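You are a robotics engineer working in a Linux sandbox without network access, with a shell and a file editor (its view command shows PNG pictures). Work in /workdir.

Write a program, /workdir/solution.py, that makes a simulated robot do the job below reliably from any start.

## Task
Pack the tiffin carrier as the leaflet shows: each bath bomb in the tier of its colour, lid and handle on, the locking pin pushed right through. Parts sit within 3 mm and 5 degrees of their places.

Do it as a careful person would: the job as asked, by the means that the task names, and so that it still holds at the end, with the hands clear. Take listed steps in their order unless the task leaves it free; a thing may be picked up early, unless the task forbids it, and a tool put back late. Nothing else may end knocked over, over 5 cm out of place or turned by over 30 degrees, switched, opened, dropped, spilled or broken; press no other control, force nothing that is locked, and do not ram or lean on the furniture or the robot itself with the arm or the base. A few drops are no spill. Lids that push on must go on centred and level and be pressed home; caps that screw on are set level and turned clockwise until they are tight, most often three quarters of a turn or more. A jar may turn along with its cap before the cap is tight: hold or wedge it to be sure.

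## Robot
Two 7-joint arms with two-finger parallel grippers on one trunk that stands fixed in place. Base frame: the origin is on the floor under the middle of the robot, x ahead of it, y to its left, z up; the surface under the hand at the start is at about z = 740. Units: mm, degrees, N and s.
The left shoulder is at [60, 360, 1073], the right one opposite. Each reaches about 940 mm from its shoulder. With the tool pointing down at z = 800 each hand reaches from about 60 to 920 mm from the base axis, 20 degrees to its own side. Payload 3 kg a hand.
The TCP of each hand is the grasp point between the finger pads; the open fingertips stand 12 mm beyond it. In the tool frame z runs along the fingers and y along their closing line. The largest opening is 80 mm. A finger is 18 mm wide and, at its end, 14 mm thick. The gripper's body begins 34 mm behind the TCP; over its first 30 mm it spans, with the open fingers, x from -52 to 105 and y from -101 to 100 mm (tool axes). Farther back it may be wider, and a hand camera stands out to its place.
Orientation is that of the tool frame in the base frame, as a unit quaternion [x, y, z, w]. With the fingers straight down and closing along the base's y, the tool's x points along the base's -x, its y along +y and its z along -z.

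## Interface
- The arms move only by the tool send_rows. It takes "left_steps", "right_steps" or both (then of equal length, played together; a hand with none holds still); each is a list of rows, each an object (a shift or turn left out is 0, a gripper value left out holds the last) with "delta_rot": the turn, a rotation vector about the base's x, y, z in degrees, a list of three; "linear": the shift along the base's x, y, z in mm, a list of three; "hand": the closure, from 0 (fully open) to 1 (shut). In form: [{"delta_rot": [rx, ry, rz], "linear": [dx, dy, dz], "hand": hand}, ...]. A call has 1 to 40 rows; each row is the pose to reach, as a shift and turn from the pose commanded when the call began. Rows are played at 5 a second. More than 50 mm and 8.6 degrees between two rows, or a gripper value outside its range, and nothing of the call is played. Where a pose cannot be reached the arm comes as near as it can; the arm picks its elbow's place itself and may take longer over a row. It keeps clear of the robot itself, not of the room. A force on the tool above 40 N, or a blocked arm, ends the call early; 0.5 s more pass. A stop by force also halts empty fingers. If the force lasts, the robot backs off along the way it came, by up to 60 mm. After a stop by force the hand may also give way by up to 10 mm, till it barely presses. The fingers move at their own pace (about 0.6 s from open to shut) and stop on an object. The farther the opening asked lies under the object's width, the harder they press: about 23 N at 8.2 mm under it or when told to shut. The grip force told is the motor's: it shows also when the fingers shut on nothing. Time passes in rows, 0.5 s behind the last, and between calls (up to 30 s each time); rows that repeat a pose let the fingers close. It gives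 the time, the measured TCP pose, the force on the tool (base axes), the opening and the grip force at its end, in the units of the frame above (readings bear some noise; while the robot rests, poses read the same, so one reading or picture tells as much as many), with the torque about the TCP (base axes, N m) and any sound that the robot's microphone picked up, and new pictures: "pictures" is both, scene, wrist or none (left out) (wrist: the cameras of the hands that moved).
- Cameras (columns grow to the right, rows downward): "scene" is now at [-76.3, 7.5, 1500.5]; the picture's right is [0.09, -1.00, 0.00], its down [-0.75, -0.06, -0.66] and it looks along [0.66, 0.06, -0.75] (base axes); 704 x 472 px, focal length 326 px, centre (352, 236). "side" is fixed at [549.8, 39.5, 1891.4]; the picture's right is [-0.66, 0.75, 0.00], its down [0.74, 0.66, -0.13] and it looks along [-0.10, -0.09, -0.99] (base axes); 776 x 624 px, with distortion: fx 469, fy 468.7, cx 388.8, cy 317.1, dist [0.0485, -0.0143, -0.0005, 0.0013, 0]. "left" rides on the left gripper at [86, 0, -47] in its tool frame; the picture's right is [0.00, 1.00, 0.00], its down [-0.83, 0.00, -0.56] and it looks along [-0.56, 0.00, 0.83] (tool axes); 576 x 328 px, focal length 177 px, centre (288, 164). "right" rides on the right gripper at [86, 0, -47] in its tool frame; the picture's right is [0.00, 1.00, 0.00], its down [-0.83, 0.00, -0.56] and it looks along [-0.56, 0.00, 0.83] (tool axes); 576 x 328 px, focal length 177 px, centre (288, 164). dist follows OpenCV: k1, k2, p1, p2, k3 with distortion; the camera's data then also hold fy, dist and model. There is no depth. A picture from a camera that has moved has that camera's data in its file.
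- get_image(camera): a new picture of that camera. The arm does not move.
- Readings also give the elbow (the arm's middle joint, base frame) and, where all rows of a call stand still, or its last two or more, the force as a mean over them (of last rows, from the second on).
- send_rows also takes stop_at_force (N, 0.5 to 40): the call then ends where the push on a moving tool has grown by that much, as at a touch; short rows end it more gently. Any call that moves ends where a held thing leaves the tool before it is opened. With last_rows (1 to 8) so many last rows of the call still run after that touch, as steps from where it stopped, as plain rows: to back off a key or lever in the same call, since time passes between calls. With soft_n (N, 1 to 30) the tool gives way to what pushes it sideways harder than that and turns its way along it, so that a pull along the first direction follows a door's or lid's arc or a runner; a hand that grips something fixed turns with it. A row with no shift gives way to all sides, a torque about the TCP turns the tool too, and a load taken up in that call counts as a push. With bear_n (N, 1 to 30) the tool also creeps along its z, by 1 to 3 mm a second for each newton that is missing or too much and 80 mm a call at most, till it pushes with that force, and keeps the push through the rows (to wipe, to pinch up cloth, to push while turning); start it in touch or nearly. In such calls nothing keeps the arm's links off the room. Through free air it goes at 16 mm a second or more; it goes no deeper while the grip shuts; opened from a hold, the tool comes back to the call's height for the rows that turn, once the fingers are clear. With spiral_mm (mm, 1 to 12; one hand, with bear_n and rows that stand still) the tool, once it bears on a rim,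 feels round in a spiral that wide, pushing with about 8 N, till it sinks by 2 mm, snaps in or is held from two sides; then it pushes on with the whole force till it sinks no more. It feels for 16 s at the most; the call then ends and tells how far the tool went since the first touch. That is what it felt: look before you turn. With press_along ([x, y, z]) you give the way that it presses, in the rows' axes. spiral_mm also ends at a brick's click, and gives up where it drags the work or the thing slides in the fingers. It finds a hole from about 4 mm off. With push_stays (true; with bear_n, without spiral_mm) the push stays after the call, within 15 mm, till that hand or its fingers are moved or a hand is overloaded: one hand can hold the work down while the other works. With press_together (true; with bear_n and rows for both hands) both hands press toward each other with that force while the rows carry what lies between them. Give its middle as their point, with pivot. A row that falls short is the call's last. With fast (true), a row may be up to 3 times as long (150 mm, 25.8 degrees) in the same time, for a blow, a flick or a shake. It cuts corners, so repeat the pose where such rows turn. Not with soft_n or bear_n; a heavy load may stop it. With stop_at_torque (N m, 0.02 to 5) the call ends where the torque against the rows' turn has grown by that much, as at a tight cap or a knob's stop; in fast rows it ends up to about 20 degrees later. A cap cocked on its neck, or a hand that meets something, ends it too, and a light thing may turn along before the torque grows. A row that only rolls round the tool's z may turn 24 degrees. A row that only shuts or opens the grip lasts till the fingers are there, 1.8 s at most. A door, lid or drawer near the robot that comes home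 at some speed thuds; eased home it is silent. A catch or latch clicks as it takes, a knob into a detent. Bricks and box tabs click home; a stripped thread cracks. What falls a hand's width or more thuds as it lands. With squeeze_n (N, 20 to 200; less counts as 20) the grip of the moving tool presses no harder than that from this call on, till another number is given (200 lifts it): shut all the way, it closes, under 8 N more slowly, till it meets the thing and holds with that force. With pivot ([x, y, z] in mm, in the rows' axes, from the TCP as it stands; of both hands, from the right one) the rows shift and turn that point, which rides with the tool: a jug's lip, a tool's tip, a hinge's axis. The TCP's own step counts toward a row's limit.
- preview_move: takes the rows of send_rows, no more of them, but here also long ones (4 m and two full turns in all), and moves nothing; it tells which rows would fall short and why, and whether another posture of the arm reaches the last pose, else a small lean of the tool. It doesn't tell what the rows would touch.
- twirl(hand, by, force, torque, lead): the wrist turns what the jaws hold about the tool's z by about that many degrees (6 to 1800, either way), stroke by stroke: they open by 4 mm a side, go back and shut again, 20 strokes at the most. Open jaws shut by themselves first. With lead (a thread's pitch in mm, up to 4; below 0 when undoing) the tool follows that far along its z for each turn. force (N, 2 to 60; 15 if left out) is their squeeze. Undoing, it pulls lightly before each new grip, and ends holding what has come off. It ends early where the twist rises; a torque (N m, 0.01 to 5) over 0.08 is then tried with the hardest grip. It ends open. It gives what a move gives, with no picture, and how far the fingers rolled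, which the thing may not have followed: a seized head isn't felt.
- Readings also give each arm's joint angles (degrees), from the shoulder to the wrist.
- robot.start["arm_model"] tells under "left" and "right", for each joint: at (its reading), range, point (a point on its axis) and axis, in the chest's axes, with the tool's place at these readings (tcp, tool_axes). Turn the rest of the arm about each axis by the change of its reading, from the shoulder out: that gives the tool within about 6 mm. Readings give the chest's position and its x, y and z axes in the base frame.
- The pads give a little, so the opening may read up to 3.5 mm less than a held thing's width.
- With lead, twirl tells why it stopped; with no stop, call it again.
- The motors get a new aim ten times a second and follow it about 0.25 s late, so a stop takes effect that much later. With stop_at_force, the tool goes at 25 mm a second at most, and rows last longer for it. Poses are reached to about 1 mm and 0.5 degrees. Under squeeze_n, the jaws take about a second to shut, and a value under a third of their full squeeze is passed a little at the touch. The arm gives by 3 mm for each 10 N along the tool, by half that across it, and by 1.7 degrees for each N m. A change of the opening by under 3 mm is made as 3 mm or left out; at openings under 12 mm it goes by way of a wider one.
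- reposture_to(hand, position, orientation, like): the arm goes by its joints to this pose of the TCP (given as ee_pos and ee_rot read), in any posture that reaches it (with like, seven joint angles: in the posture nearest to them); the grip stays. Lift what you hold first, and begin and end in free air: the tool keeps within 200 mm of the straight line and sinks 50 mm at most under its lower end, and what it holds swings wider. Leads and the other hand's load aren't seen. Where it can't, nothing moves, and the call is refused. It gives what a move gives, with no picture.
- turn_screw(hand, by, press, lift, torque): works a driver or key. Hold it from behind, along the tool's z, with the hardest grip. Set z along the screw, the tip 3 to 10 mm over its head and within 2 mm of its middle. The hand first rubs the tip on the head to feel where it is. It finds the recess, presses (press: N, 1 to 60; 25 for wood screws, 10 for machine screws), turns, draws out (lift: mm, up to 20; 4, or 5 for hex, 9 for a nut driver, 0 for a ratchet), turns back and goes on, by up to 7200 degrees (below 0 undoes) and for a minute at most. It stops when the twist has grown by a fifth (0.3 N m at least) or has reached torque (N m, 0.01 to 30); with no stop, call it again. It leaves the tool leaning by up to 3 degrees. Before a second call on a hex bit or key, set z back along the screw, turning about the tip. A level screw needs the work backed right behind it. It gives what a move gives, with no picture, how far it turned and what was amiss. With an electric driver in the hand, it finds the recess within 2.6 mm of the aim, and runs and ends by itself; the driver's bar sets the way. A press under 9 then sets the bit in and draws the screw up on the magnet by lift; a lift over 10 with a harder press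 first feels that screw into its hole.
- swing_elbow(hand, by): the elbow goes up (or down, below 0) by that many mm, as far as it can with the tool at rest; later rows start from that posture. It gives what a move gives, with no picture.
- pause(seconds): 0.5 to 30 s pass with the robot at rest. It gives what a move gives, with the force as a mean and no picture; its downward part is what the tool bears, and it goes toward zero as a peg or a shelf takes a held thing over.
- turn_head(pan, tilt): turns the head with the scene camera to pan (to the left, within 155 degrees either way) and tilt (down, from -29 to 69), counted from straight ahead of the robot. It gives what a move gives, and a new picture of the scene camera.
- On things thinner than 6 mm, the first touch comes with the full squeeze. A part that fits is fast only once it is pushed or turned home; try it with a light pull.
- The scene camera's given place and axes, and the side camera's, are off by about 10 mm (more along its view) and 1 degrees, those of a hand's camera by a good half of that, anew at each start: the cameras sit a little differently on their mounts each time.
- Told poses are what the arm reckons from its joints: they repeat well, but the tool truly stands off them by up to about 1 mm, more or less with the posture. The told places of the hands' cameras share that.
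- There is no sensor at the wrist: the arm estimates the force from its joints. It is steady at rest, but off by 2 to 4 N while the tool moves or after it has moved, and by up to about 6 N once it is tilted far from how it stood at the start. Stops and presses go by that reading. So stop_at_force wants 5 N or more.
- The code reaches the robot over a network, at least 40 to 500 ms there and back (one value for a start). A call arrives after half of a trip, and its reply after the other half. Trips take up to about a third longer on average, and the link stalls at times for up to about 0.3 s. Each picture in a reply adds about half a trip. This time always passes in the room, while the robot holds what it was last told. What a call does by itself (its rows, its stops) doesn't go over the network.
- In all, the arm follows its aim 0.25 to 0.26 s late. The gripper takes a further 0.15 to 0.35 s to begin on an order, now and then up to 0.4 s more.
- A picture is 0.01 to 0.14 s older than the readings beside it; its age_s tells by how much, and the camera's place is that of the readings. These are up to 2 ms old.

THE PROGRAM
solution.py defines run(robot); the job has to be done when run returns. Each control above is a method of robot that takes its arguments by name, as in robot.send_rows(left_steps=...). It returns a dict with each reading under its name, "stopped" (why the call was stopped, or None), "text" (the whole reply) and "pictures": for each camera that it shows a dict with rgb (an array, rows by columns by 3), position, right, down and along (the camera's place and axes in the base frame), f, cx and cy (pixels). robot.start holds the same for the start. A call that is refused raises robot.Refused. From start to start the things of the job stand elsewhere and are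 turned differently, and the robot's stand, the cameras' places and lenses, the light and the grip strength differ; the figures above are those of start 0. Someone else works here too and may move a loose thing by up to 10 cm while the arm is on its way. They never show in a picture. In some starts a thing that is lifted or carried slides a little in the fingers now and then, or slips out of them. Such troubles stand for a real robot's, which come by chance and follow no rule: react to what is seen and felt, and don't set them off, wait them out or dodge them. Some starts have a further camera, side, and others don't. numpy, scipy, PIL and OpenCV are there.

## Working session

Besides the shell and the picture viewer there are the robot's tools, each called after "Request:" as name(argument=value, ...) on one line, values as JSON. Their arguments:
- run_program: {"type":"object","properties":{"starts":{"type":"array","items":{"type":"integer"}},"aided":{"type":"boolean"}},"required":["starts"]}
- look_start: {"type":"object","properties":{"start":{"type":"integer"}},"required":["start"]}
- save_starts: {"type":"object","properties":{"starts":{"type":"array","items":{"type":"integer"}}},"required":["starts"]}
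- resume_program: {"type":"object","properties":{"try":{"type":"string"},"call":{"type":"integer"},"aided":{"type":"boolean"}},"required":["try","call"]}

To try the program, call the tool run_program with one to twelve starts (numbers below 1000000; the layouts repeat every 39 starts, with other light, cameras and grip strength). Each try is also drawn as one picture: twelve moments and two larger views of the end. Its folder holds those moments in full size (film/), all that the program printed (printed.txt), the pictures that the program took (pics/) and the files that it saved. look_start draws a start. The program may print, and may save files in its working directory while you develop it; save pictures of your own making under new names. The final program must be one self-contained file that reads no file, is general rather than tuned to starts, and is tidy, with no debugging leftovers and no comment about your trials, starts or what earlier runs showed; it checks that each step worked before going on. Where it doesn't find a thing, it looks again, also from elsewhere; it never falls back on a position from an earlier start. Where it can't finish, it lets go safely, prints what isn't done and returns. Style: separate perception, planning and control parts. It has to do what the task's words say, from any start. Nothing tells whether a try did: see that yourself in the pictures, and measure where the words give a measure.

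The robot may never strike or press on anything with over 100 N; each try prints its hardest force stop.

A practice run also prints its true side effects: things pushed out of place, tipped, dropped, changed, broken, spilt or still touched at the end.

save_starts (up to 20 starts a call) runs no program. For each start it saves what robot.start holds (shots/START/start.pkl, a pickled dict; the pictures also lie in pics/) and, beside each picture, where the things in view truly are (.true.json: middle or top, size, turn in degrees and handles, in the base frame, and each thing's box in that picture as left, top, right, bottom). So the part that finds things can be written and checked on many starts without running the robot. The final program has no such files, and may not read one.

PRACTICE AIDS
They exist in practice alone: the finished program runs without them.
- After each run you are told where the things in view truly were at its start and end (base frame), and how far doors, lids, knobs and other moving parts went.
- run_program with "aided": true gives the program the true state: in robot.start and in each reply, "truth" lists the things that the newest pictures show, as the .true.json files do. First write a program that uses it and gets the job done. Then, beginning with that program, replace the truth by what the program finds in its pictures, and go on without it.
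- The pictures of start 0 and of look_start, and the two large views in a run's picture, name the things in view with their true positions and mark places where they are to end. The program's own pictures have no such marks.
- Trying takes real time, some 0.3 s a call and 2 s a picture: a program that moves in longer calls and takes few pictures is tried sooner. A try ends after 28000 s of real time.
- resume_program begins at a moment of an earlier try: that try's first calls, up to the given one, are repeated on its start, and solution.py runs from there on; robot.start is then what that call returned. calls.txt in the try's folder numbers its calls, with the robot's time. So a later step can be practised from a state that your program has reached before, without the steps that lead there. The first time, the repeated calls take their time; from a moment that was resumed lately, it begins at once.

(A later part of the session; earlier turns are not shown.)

```bash
cd /workdir; cat src/a_geometry.py src/b_models.py
```

```text
"""Packs a tiffin carrier with two arms and their hand cameras.

Sections: geometry, models of the parts, perception, planning, control, and the job itself.
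Units are mm, degrees and N. A pose is a 4 x 4 matrix.
"""
import itertools
from collections import Counter, namedtuple
from contextlib import suppress
from functools import cached_property, lru_cache, partial

import cv2
import numpy as np
from numpy.linalg import inv, norm
from scipy.ndimage import median_filter
from scipy.spatial import ConvexHull, KDTree
from scipy.spatial.transform import Rotation

# ======================================================================================
# Geometry
# ======================================================================================

X, Y, Z = np.eye(3)


def unit(v):
    v = np.asarray(v, float)
    return v / np.maximum(norm(v, axis=-1, keepdims=True), 1e-12)


def pose(position=(0, 0, 0), rotation=np.eye(3)):
    result = np.eye(4)
    result[:3, :3], result[:3, 3] = rotation, position
    return result


def shift(x=0.0, y=0.0, z=0.0):
    return pose((x, y, z))


def spin(axis, degrees=1.0):
    return pose(rotation=Rotation.from_rotvec(np.asarray(axis, float) * degrees, degrees=True).as_matrix())


def carry(frame, points):
    return np.asarray(points, float) @ frame[:3, :3].T + frame[:3, 3]


def difference(target, source):
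    """The shift and the rotation vector that lead from one pose to another, as six numbers."""
    turn = Rotation.from_matrix(target[:3, :3] @ source[:3, :3].T).as_rotvec(degrees=True)
    return np.r_[target[:3, 3] - source[:3, 3], turn]


def moved(source, step):
    return pose(source[:3, 3] + step[:3], spin(step[3:])[:3, :3] @ source[:3, :3])


def bearing(direction):
    return np.degrees(np.arctan2(direction[1], direction[0]))


def angle_between(a, b):
    return np.degrees(np.arccos(np.clip(unit(a) @ unit(b), -1, 1)))


def wrap(degrees, period=360.0):
    return (degrees + period / 2) % period - period / 2


def leg(start, end, step=35.0, winding=0, via=()):
    """Poses along the straight way, or by way of some points. With winding it turns the long way round the vertical."""
    *_, z, w = Rotation.from_matrix(end[:3, :3] @ start[:3, :3].T).as_quat()
    yaw = wrap(np.degrees(2 * np.arctan2(z, w)))
    yaw -= 360 * winding * np.sign(yaw)
    lean, corners = difference(spin(Z, -yaw) @ end, start)[3:], np.array([start[:3, 3], *via, end[:3, 3]])
    marks = np.cumsum(np.r_[0, norm(np.diff(corners, axis=0), axis=1)])
    count = int(max(marks[-1] / step, (abs(yaw) + norm(lean)) / 8)) + 1
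    t = np.arange(1, count + 1) / count
    turns = Rotation.from_rotvec(np.outer(t, Z * yaw), degrees=True) * Rotation.from_rotvec(np.outer(t, lean), degrees=True)
    positions = np.column_stack([np.interp(t * marks[-1], marks, axis) for axis in corners.T])
    return [pose(position, turn @ start[:3, :3]) for position, turn in zip(positions, turns.as_matrix())]


def within(points, corners, margin):
    """Those of the points, given as three rows, that lie within the margin of the box around the corners."""
    inside = (points > corners.min(0)[:, None] - margin) & (points < corners.max(0)[:, None] + margin)
    return points.compress(inside[0] & inside[1] & inside[2], axis=1)


def box(xs, ys, zs):
    return np.array(list(itertools.product(xs, ys, zs)), float)


def rod(start, end, radius, end_radius=None):
    """The corners of a cylinder or a cone's frustum."""
    start, end = np.array(start, float), np.array(end, float)
    along = unit(end - start)
    across = unit(np.cross(along, Y if abs(along[1]) < 0.9 else X))
    sides = 48 if radius > 15 else 20
    angles = np.arange(sides)[:, None] * 2 * np.pi / sides
    ring = (np.cos(angles) * across + np.sin(angles) * np.cross(along, across)) * (1 + 3.3 / sides ** 2)
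    return np.vstack([start + ring * radius, end + ring * (radius if end_radius is None else end_radius)])


class Solid:
    """A convex body of one material, from which a convex hollow may be taken away."""

    def __init__(self, material, corners, hollow=None):
        self.material = material
        self.hull = ConvexHull(corners)
        self.corners = self.hull.points
        self.planes = np.unique(self.hull.equations.round(5), axis=0)
        self.hollow = None if hollow is None else Solid(material, hollow)
        self.centre = (self.corners.min(0) + self.corners.max(0)) / 2
        self.radius = norm(self.corners - self.centre, axis=1).max()

    def at(self, frame):
        return Solid(self.material, carry(frame, self.corners), self.hollow and carry(frame, self.hollow.corners))

    @cached_property
    def edges(self):
        """The edges in short pieces: each piece's two ends and the normals of its two faces."""
        hull, found = self.hull, []
        for face, neighbours in enumerate(hull.neighbors):
            for k, other in enumerate(neighbours):
                first, second = hull.equations[face, :3], hull.equations[other, :3]
                if other > face and first @ second < 0.9999:
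                    start, end = self.corners[np.delete(hull.simplices[face], k)]
                    stops = np.linspace(start, end, int(norm(end - start) / 15) + 2)
                    found += [[a, b, first, second] for a, b in zip(stops, stops[1:])]
        return np.array(found).transpose(1, 0, 2)

    @cached_property
    def skin(self):
        """Points spread over the convex surface, and the normals there."""
        spacing = 3.0 if self.radius < 120 else 8.0
        points, normals = [], []
        for triangle, plane in zip(self.corners[self.hull.simplices], self.hull.equations):
            n = int(norm(triangle - np.roll(triangle, 1, 0), axis=1).max() / spacing) + 1
            i, j = np.triu_indices(n + 1)
            points.append(np.column_stack([i, j - i, n - j]) @ triangle / n)
            normals.append(np.tile(plane[:3], (len(i), 1)))
        points, normals = np.vstack(points), np.vstack(normals)
        _, first = np.unique(np.round(points / spacing), axis=0, return_index=True)
        return points[first], normals[first]

    @cached_property
    def surface(self):
        """Points spread over the real surface, the hollow's included."""
        points = np.vstack([self.skin[0], self.corners] + ([self.hollow.skin[0]] if self.hollow else []))
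        return points[self.distance(points) < 0.05]

    def distance(self, points):
        """Signed distance to the surface; off the corners it is somewhat too small."""
        outer = (points @ self.planes[:, :3].T + self.planes[:, 3]).max(-1)
        return outer if self.hollow is None else np.maximum(outer, -self.hollow.distance(points))

    def span(self, eye, rays):
        slope = rays @ self.planes[:, :3].T
        reach = -(self.planes[:, :3] @ eye + self.planes[:, 3]) / np.where(slope == 0, 1e-12, slope)
        return np.where(slope < 0, reach, -np.inf).max(1), np.where(slope < 0, np.inf, reach).min(1)

    def first_hit(self, eye, rays):
        """How far each unit ray from the eye runs before it meets the solid."""
        result = np.full(len(rays), np.inf)
        to_centre = self.centre - eye
        near = np.flatnonzero(to_centre @ to_centre - (rays @ to_centre) ** 2 < self.radius ** 2)
        if len(near):
            enter, leave = self.span(eye, rays[near])
            if self.hollow:
                hollow_enter, hollow_leave = self.hollow.span(eye, rays[near])
                enter = np.where((hollow_enter <= enter) & (enter < hollow_leave), hollow_leave, enter)
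            result[near] = np.where((enter < leave) & (enter > 0), enter, np.inf)
        return result

    def outline(self, eye, focal):
        """Points on the contour as the eye sees it, about three pixels apart, with tangents and outward normals."""
        start, end, first, second = self.edges
        sight = eye - start
        seen = ((sight * first).sum(1) > 0) != ((sight * second).sum(1) > 0)
        start, along, outward, sight = start[seen], (end - start)[seen], unit(first + second)[seen], sight[seen]
        pixels = norm(np.cross(along, unit(sight)), axis=1) * focal / norm(sight + along / -2, axis=1)
        counts = np.diff(np.round(np.cumsum(np.r_[0, np.minimum(pixels / 3, 60)]))).astype(int)
        edge = np.repeat(np.arange(len(counts)), counts)
        fraction = (np.arange(len(edge)) - (np.cumsum(counts) - counts)[edge] + 0.5) / counts[edge]
        return start[edge] + along[edge] * fraction[:, None], unit(along[edge]), outward[edge]



# ======================================================================================
# Models of the parts and of the hands
# ======================================================================================

TABLE, NEAR_EDGE = 740.0, 250.0  # its height, and the x from which on there surely is table
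COLOURS = ("green", "yellow", "pink", "blue")  # the leaflet's order, from the bottom up
HANDS = ("left", "right")
DOWN = spin(Y, 180)  # the tool, pointing straight down
FINGER_REACH = 12.0  # of the fingertips beyond the TCP
CAMERA = shift(86, 0, -47) @ spin(Y, -34)  # on the tool; it looks along its z

# Heights above each part's own underside.
TIER_FLOOR, TIER_RIM, TIER_FOOT, LUG_BOTTOM = 7.0, 38.0, 4.0, 22.5
FRAME_RIM, HANDLE_SEAT, UPRIGHT_HOLE, UPRIGHT_TOP = 9.8, 164.5, 176.2, 187.7
GRIP_AXIS, BOMB_TOP, REST_BOARD = 67.3, 22.0, 8.0
# The handle's half length, and the pin, whose origin is where its head meets its shaft.
SOCKET_FACE, SHAFT = 53.0, 119.3

ROUND, TWOFOLD = [spin(Z, yaw) for yaw in range(0, 360, 20)], [spin(Z, 0), spin(Z, 180)]

Grasp = namedtuple("Grasp", "tool width opening release cost spread", defaults=(0,))
Grasp.__doc__ = """The tool's pose on a part, the part's width there, the opening before, the widening after, a handicap,
and, inside a tier, the opening to which the fingers spread for the last stretch of their way."""
LAST_STRETCH = 10.0
BOMB_GRIP = 13.0  # how far down a bath bomb the fingers reach


class Thing:
    """A rigid thing. Its pose is told in its parent: the base frame (None), a hand (its name) or another thing."""

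    def __init__(self, name, solids, stances=(np.eye(4),), perches=(), twins=(np.eye(4),), grasps=(), topples=()):
        self.name, self.solids, self.grasps = name, solids, grasps
        self.stances, self.perches = stances, perches  # its poses over a point of the table: on it, and on the rest
        self.topples = topples  # leaning poses from which it falls on its foot
        self.twins = twins  # turns that leave it looking the same
        self.pose = self.parent = None
        self.gripped = np.eye(4)  # its pose in the hand when it was taken, or after it last slid

    def __repr__(self):
        return self.name

    @property
    def lineage(self):
        """The thing itself, what it rests on or hangs in, and so on outward."""
        return [self] + (self.parent.lineage if isinstance(self.parent, Thing) else [self.parent])

    @property
    def known(self):
        return all(thing.pose is not None for thing in self.lineage[:-1])

    @property
    def holder(self):
        return self.lineage[-1]

    @property
    def level(self):
        """Whether it lies flat on the table or on the floor of a tier, either way up."""
        bottom = carry(self.pose, self.corners)[:, 2].min()
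        return abs(self.pose[2, 2]) > 0.9999 and abs(bottom - (TIER_FLOOR if self.parent else TABLE)) < 0.1

    @property
    def overturned(self):
        """Whether it has to be toppled: it lies upside down, or was taken up so."""
        return bool(self.topples) and self.pose[2, 2] * (1 if self.parent in HANDS else -1) > 0.4

    @property
    def standing(self):
        return self.level and not self.overturned

    def parent_pose(self, tools):
        if isinstance(self.parent, Thing):
            return self.parent.placed(tools)
        return np.eye(4) if self.parent is None else tools[self.parent]

    def placed(self, tools):
        """Its pose in the base frame, with the hands at the given poses."""
        return self.parent_pose(tools) @ self.pose

    @cached_property
    def corners(self):
        return np.vstack([solid.corners for solid in self.solids])

    @cached_property
    def middle(self):
        return (self.corners.min(0) + self.corners.max(0)) / 2

    @cached_property
    def cloud(self):
        return np.vstack([solid.surface for solid in self.solids])


def mirrored(material, corners, axes="x"):
    """The solid and its mirror images across the named axes."""
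    signs = [(1, -1) if axis in axes else (1,) for axis in "xyz"]
    return [Solid(material, corners * sign) for sign in itertools.product(*signs)]


def disc(bottom, top, radius, top_radius=None):
    return rod(Z * bottom, Z * top, radius, top_radius)


def from_above(point, yaw=0, tilt=0):
    """The tool at a point, turned about the vertical, and tilted about its closing line toward its camera."""
    return pose(point) @ spin(Z, yaw) @ spin(Y, -tilt) @ DOWN


def turned_over(height):
    return shift(z=height) @ spin(X, 180)


def make_bomb(colour):
    grasps = [Grasp(from_above(Z * (BOMB_TOP - BOMB_GRIP), yaw, tilt) @ shift(z=-FINGER_REACH), 47.5, 62, 3.1, abs(tilt))
              for yaw in range(0, 360, 20) for tilt in (0, -20, 20, -50, 50)]
    return Thing(f"{colour} bath bomb", [Solid(colour, disc(0, 20.5, 24.6, 23.3))], twins=ROUND, grasps=grasps)


def grasps_in_tier(bomb):
    """Inside a tier the fingers have room only across its middle, square to the way that the bath bomb lies off it."""
    middle = Z * (TIER_FLOOR + BOMB_TOP + 2.5 - LAST_STRETCH + FINGER_REACH)
    return [Grasp(inv(bomb.pose) @ from_above(middle, bearing(bomb.pose[:, 3]) + yaw), 47.5, 44, 3.1, 0, 51.4) for yaw in (0, 180)]


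def make_tier(colour):
    cup = Solid(colour, disc(TIER_FOOT, TIER_RIM, 44), hollow=disc(TIER_FLOOR, 60, 40.8))
    lug = np.vstack([box((42.6, 54), (7.8, 11.1), (LUG_BOTTOM + 4, 34)), box((42.6, 54), (10.7, 11.1), (LUG_BOTTOM,))])
    # The wall is pinched between the lugs, with the fingertips just above the bath bomb.
    # A tier that lies on its side is taken slantwise.
    wall = (0, 42.2, TIER_FLOOR + BOMB_TOP + 2.3 + FINGER_REACH)
    grasps = [Grasp(spin(Z, side + aside) @ from_above(wall, yaw, tilt), 3.5 + abs(tilt) / 50, 16, 9, abs(aside) + abs(2 * tilt))
              for side, yaw in itertools.product((0, 180), repeat=2) for aside in (0, -25, 25, -50, 50) for tilt in (0, -45, 45)]
    # One that lies upside down is taken by a pair of lugs, and stood aslant on the other pair.
    for tilt, side, twin in itertools.product((0, 15, 30, 50), (1, -1), TWOFOLD):
        sin, cos = np.sin(np.radians(tilt)), np.cos(np.radians(tilt))
        point = (44.5 + FINGER_REACH * sin + 9 * cos, 0, 2.5 + FINGER_REACH * cos + 9 * sin)
        grasps.append(Grasp(turned_over(TIER_RIM) @ twin @ from_above(point, 90 + 90 * side, side * tilt), 22, 34, 10, 0))
    leans = [spin(Y, angle) for angle in (65, -65, 85, -85)]
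    topples = [shift(z=-carry(lean, np.vstack([lug, lug * (-1, 1, 1)]))[:, 2].min()) @ lean for lean in leans]
    solids = [cup, Solid(colour, disc(0, TIER_FOOT, 39.5)), *mirrored("brass", lug, "xy")]
    return Thing(f"{colour} tier", solids, twins=TWOFOLD, grasps=grasps, topples=topples)


def make_frame():
    base = Solid("brass", disc(0, FRAME_RIM, 44), hollow=disc(4, 20, 40.8))
    upright = np.vstack([box((45.8, 49.2), (-6.6, 6.6), (0, 182)), box((46, 49), (-3.8, 3.8), (UPRIGHT_TOP,))])
    return Thing("frame", [base, *mirrored("brass", upright)], twins=TWOFOLD)


def make_lid():
    dome = Solid("white", np.vstack([disc(TIER_FOOT, 6.7, 44), disc(6.7, 14, 30, 12)]))
    solids = [dome, Solid("white", disc(0, TIER_FOOT, 39.5)), Solid("brass", disc(14, 28, 10))]
    grasps = [Grasp(from_above(Z * (27.5 + abs(tilt) / 10), yaw, tilt), 19, 36, 10, abs(tilt) / 4)
              for yaw in range(0, 360, 20) for tilt in (0, -20, 20)]
    return Thing("lid", solids, twins=ROUND, grasps=grasps)


def make_handle():
    solids = [Solid("grip", rod((-27.5, 0, GRIP_AXIS), (27.5, 0, GRIP_AXIS), 7.7))]
    solids += mirrored("brass", box((42, SOCKET_FACE), (-10.4, 10.4), (0, 27.1)))
    bend = [(32 + 15.5 * np.cos(a), 0, GRIP_AXIS - 15.5 * (1 - np.sin(a))) for a in np.radians([0, 30, 60, 90])]
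    bow = [(47.5, 0, 27.1), *bend, (26.5, 0, GRIP_AXIS)]
    for start, end in zip(bow, bow[1:]):
        solids += mirrored("brass", rod(start, end, 2.8))
    grasps = [Grasp(from_above(Z * (GRIP_AXIS - 3), yaw, tilt), 14.5, 36, 12, abs(tilt) / 20)
              for yaw in (0, 180) for tilt in (0, -15, 15, -30, 30)]
    # A handle that lies on its side is taken slantwise by a socket, so that the same grip can set it upright.
    grasps += [Grasp(from_above((end * 47.5, side * 7, 19), 90 * facing, -side * facing * tilt), 10.5, 24, 8, 4)
               for end, side, facing in itertools.product((1, -1), repeat=3) for tilt in (30, 40, 50, 60, 70, 90)]
    stances = [np.eye(4), shift(z=10.4) @ spin(X, 92.5)]
    return Thing("handle", solids, stances, [shift(z=REST_BOARD)], TWOFOLD, grasps)


def make_pin():
    solids = [Solid("red", rod(X * -19.5, X * 0, 6.9)), Solid("steel", rod(X * 0, X * (SHAFT - 5), 2.3)),
              Solid("steel", rod(X * (SHAFT - 5), X * SHAFT, 2.3, 0.8))]
    # The hand leans back, clear of the handle and best so far that it sees the tip, with its fingers behind the head's face.
    grasps = []
    for lift, tilt, extra in itertools.product((0, 3, 9.8), (20, 30, 40, 45, 50, 55, 60), (0, 3)):
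        back = extra + 1 + FINGER_REACH * np.sin(np.radians(tilt)) + 9 * np.cos(np.radians(tilt))
        if back < 21:
            handicap = lift / 4 + max((tilt - 40) / 10, (40 - tilt) / 3) + extra
            grasps.append(Grasp(from_above((-back, 0, lift), 180, -tilt), 13.5, 26, 10, handicap))
    # Where its head is boxed in, it is first shifted by its shaft.
    grasps += [Grasp(from_above((x, 0, 7.3 + x * 0.04), yaw), 4.3, 16, 9, 3 + x / 25) for x in (20, 45, 70) for yaw in (0, 180)]
    rolls = [spin(X, roll) for roll in (0, -15, 15, -30, 30, -45, 45)]
    return Thing("locking pin", solids, [shift(z=6.6) @ spin(Y, 2.2)], [shift(z=22.1)], rolls, grasps)


def make_rest():
    blocks = [box((x - 4, x + 4), (-33, -13), (REST_BOARD, 24)) for x in (-30, 45)]
    board = box((-65, 65), (-37.5, 37.5), (0, REST_BOARD))
    return Thing("handle rest", [Solid("wood", corners) for corners in (board, *blocks)])


def make_leaflet():
    sheet = np.vstack([box((-210, 210), (0, 4), (0,)), box((-210, 210), (152, 156), (266,))])
    return Thing("leaflet", [Solid("paper", sheet)])


@lru_cache(None)
def fingers(opening):
    tip = box((-9, 9), (0, 13.2), (-7, FINGER_REACH))
    root = np.vstack([box((-9, 9), (0, 14), (-7,)), box((-10.5, 10.5), (0, 26.5), (-36, -20))])
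    return [solid for corners in (tip, root) for solid in mirrored("hand", corners + Y * opening / 2, "y")]


PALM = [Solid("hand", corners) for corners in (
    np.vstack([box((-18, 18), (-103, 103), (-34,)), box((-31, 31), (-103, 103), (-100, -92))]),  # body
    box((-52, -20), (-16, 16), (-85, -45)),  # connector
    np.vstack([box((74, 93), (-14, 14), (-48,)), box((74, 108), (-14, 14), (-83, -66))]),  # camera
    np.vstack([box((25,), (-10, 10), (-108, -85)), box((85,), (-10, 10), (-85, -62))]),  # its stalk
    np.vstack([disc(-160, -100, 45), box((-30, 30), (-97, 60), (-150, -112))]),  # flange
    disc(-295, -160, 46))]  # wrist


def hand_solids(opening):
    return fingers(round(opening)) + PALM
```

```bash
cd /workdir; cat src/c_perception.py
```

```text
# ======================================================================================
# Perception
# ======================================================================================

# Each material's hues, as (log red/green, log green/blue) less the table's own.
PALETTE = {
    "table": [(0.0, 0.0)],
    "green": [(-0.91, 0.13), (-0.68, 0.0)],
    "blue": [(-0.72, -0.66), (-0.55, -0.53)],
    "pink": [(0.5, -0.55), (0.25, -0.46)],
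    "brass": [(-0.1, 0.46), (0.15, 0.5), (-0.05, 0.8)],
    "red": [(0.75, -0.45), (1.0, -0.4)],
    "grip": [(0.2, -0.12), (0.35, -0.1)],
    "white": [(-0.26, -0.23)],
    "wood": [(-0.03, 0.17)],
}
GLOSS = PALETTE["brass"] + [(-0.15, 0.16)]  # yellow with the sheen of a rim; it serves only to follow an outline
LOOKS_LIKE = {"yellow": "brass", "steel": "white", "paper": "white"}
CONFUSED_WITH = {"pink": ("red",), "brass": ("wood",), "gloss": ("brass", "wood")}


def sample(image, pixels, border=0.0):
    """The image's values at pixel positions of any shape, interpolated."""
    flat = pixels.reshape(-1, 2).astype(np.float32)
    width = 1024
    grid = np.zeros(((len(flat) // width + 1) * width, 2), np.float32)
    grid[:len(flat)] = flat
    values = cv2.remap(image, grid.reshape(-1, width, 2), None, cv2.INTER_LINEAR, borderValue=(border,) * 3)
    return values.reshape((-1,) + image.shape[2:])[:len(flat)].reshape(pixels.shape[:-1] + image.shape[2:])


class Eye:
    """What is known of one hand's camera: how it really sits on its mount, and how it shows the table's colour."""

    def __init__(self):
        self.correction = np.eye(4)
        self.table_hues = []


class View:
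    """One picture of a hand's camera, with the state of both hands at that moment."""

    def __init__(self, picture, eye, hand, tools, openings):
        axes = np.column_stack([picture["right"], picture["down"], picture["along"]])
        self.told = pose(picture["position"], Rotation.from_matrix(axes).as_matrix())
        self.focal, self.middle = picture["f"], np.array([picture["cx"], picture["cy"]]) - 0.5
        self.rgb = np.asarray(picture["rgb"], np.float32)
        self.eye, self.hand, self.tools, self.openings = eye, hand, tools, openings
        self.arm_error = np.zeros(6)
        if len(eye.table_hues) < 6:
            hue = self.hue()
            brown = hue[(np.abs(hue - (0.36, 0.32)) < 0.22).all(-1)]
            if len(brown) > 0.15 * hue[..., 0].size:
                eye.table_hues.append(np.median(brown, 0))

    @property
    def camera(self):
        return self.told @ self.eye.correction

    def nudge(self, step):
        """Corrects the told pose of the hand that took the picture."""
        motion = moved(self.told, step) @ inv(self.told)
        self.told, self.tools[self.hand] = motion @ self.told, motion @ self.tools[self.hand]
        self.arm_error = self.arm_error + step

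    def place(self, thing):
        return thing.placed(self.tools)

    def project(self, points):
        return self.pixels(carry(inv(self.camera), points))

    def pixels(self, local):
        pixels = local[..., :2] / np.maximum(local[..., 2:], 1.0) * self.focal + self.middle
        return np.where(local[..., 2:] > 10, pixels, -1e3)

    def rays(self, pixels):
        flat = np.column_stack([(pixels - self.middle) / self.focal, np.ones(len(pixels))])
        return unit(flat @ self.camera[:3, :3].T)

    @cached_property
    def open_sight(self):
        """1 where the picture isn't covered by the camera's own hand."""
        mask = np.ones(self.rgb.shape[:2], np.float32)
        for solid in fingers(round(self.openings[self.hand])):
            outline = cv2.convexHull(self.project(carry(self.tools[self.hand], solid.corners)).astype(np.int32))
            cv2.fillConvexPoly(mask, outline, 0.0)
        mask[-16:] = 0
        return cv2.erode(mask, np.ones((5, 5)), borderValue=0)

    def hue(self):
        logs = np.log(cv2.GaussianBlur(self.rgb, (0, 0), 0.7) + 4)
        return logs[..., :2] - logs[..., 1:]

    @cached_property
    def maps(self):
        """For each material, how much each pixel looks like it, from 0 to 255."""
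        red, blue = cv2.split(self.hue() - np.median(self.eye.table_hues or [(0.3, 0.32)], 0).astype(np.float32))
        gaps, maps = {name: np.minimum.reduce([cv2.magnitude(red - a, blue - b) for a, b in hues])
                      for name, hues in dict(PALETTE, gloss=GLOSS).items()}, {}
        for name, gap in gaps.items():
            rival = np.minimum.reduce([gaps[other] for other in set(PALETTE) - {name, *CONFUSED_WITH.get(name, ())}])
            maps[name] = np.clip(0.5 + (rival - gap) / 0.2, 0, 1) * self.open_sight
        maps["white"] *= np.clip((self.rgb.mean(-1) - 25) / 85, 0, 1)  # black has the same hue
        return {name: (255 * values).astype(np.uint8) for name, values in maps.items()}

    def shows(self, material, pixels):
        """How much the picture looks like the material at these positions, from 0 to 1."""
        return sample(self.maps[LOOKS_LIKE.get(material, material)], pixels) / np.float32(255)

    def trace(self, pixels, things):
        """The range and the material of what the models put at each pixel."""
        rays, eye = self.rays(pixels), self.camera[:3, 3]
        ranges, materials = np.full(len(rays), np.inf), np.full(len(rays), "", "U8")
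        bodies = [(thing.solids, self.place(thing)) for thing in things]
        bodies += [(hand_solids(self.openings[hand]), tool) for hand, tool in self.tools.items() if hand != self.hand]
        for solids, frame in bodies:
            local_eye, local_rays = carry(inv(frame), eye), rays @ frame[:3, :3]
            for solid in solids:
                hits = solid.first_hit(local_eye, local_rays)
                materials[hits < ranges] = LOOKS_LIKE.get(solid.material, solid.material)
                ranges = np.minimum(ranges, hits)
        return ranges, materials


class Contour:
    """The stretches of a thing's outline that one view should show against some other material."""

    def __init__(self, view, thing, things):
        self.view, self.thing = view, thing
        frame, camera = view.place(thing), view.camera
        pieces = [solid.outline(carry(inv(frame), camera[:3, 3]), view.focal) for solid in thing.solids]
        local, tangents, outward = (np.vstack(part) for part in zip(*pieces))
        owners = np.repeat(np.arange(len(pieces)), [len(piece[0]) for piece in pieces])
        materials = np.array([LOOKS_LIKE.get(solid.material, solid.material) for solid in thing.solids])[owners]
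        points = carry(frame, local)
        pixels = view.project(points)
        along = unit(view.project(carry(frame, local + 0.1 * tangents)) - pixels)
        normals = along[:, ::-1] * (1, -1)
        normals *= np.sign(((view.project(carry(frame, local + 0.1 * outward)) - pixels) * normals).sum(1))[:, None]
        keep = np.flatnonzero(sample(view.open_sight, pixels) > 0.99) if len(pixels) else []
        if len(keep):
            own_range = norm(points[keep] - camera[:3, 3], axis=1)
            probes = np.vstack([pixels[keep] + reach * normals[keep] for reach in (-0.4, 1.0, 2.5)])
            ranges, seen = (v.reshape(3, -1) for v in view.trace(probes, things))
            in_front = ranges < own_range - 4
            visible = (seen[0] == materials[keep]) & ~(in_front[0] & in_front[1])
            keep = keep[visible & (seen[1:] != materials[keep]).all(0) & ~in_front[1:].any(0)]
        self.local, self.normals = local[keep], normals[keep]
        self.materials = np.array([solid.material.replace("yellow", "gloss") for solid in thing.solids])[owners[keep]]

    def __len__(self):
        return len(self.local)

    def contrast(self, pixels, reach):
        """How much more the inner side of each outline point looks like its material than the outer side."""
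        result = np.zeros(pixels.shape[:-1], np.float32)
        for name in np.unique(self.materials):
            mine = self.materials == name
            at, step = pixels[..., mine, :], self.normals[mine] * reach
            result[..., mine] = self.view.shows(name, at - step) - self.view.shows(name, at + step)
        return result

    def measure(self, reach):
        """Looks across the outline for the picture's edge. Gives its offset in pixels, and a weight."""
        pixels = self.view.project(carry(self.view.place(self.thing), self.local))
        steps = np.arange(-reach - 1.5, reach + 1.6, 0.5)
        line = pixels[:, None] + steps[:, None] * self.normals[:, None]
        sideways = self.normals[:, None, ::-1] * (1, -1)
        colours = sum(sample(self.view.rgb, line + k * sideways) for k in (-1, 0, 1)) / 3
        slopes = (colours[:, 4:] + colours[:, 3:-1] - colours[:, 1:-3] - colours[:, :-4]) / 2
        slopes /= colours.mean(1, keepdims=True) + 12
        shade = slopes.mean(-1)
        strength = np.sqrt(((slopes - shade[..., None]) ** 2).sum(-1) + (0.5 * shade) ** 2)
        likeness = self.contrast(line[:, 2:-2].transpose(1, 0, 2), 1.5).T
        left, peak, right = strength[:, :-2], strength[:, 1:-1], strength[:, 2:]
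        weights = (peak >= left) * (peak > right) * np.clip(peak / 0.08, 0, 1) * np.clip(likeness[:, 1:-1] * 2, 0, 1)
        best = (weights * np.sqrt(peak) / (1 + (steps[3:-3] / reach) ** 2)).argmax(1)
        left, peak, right, weights = (v[np.arange(len(best)), best] for v in (left, peak, right, weights))
        fine = np.clip(0.25 * (right - left) / np.maximum(2 * peak - left - right, 1e-6), -0.25, 0.25)
        return steps[3:-3][best] + fine, weights

    def gradients(self):
        """The outline points in the base frame, and the pixels that each moves outward per mm along the base's axes."""
        camera = self.view.camera
        points = carry(self.view.place(self.thing), self.local)
        local = carry(inv(camera), points)
        depth_part = -(self.normals * local[:, :2]).sum(1) / local[:, 2]
        return points, (np.column_stack([self.normals, depth_part]) * self.view.focal / local[:, 2:]) @ camera[:3, :3].T


def levers(points, gradients, frame, origin):
    """Pixels per mm and per degree of a motion about the origin, in the axes of the frame."""
    turning = np.radians(np.cross(points - origin, gradients))
    return np.hstack([gradients @ frame[:3, :3], turning @ frame[:3, :3]])
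```

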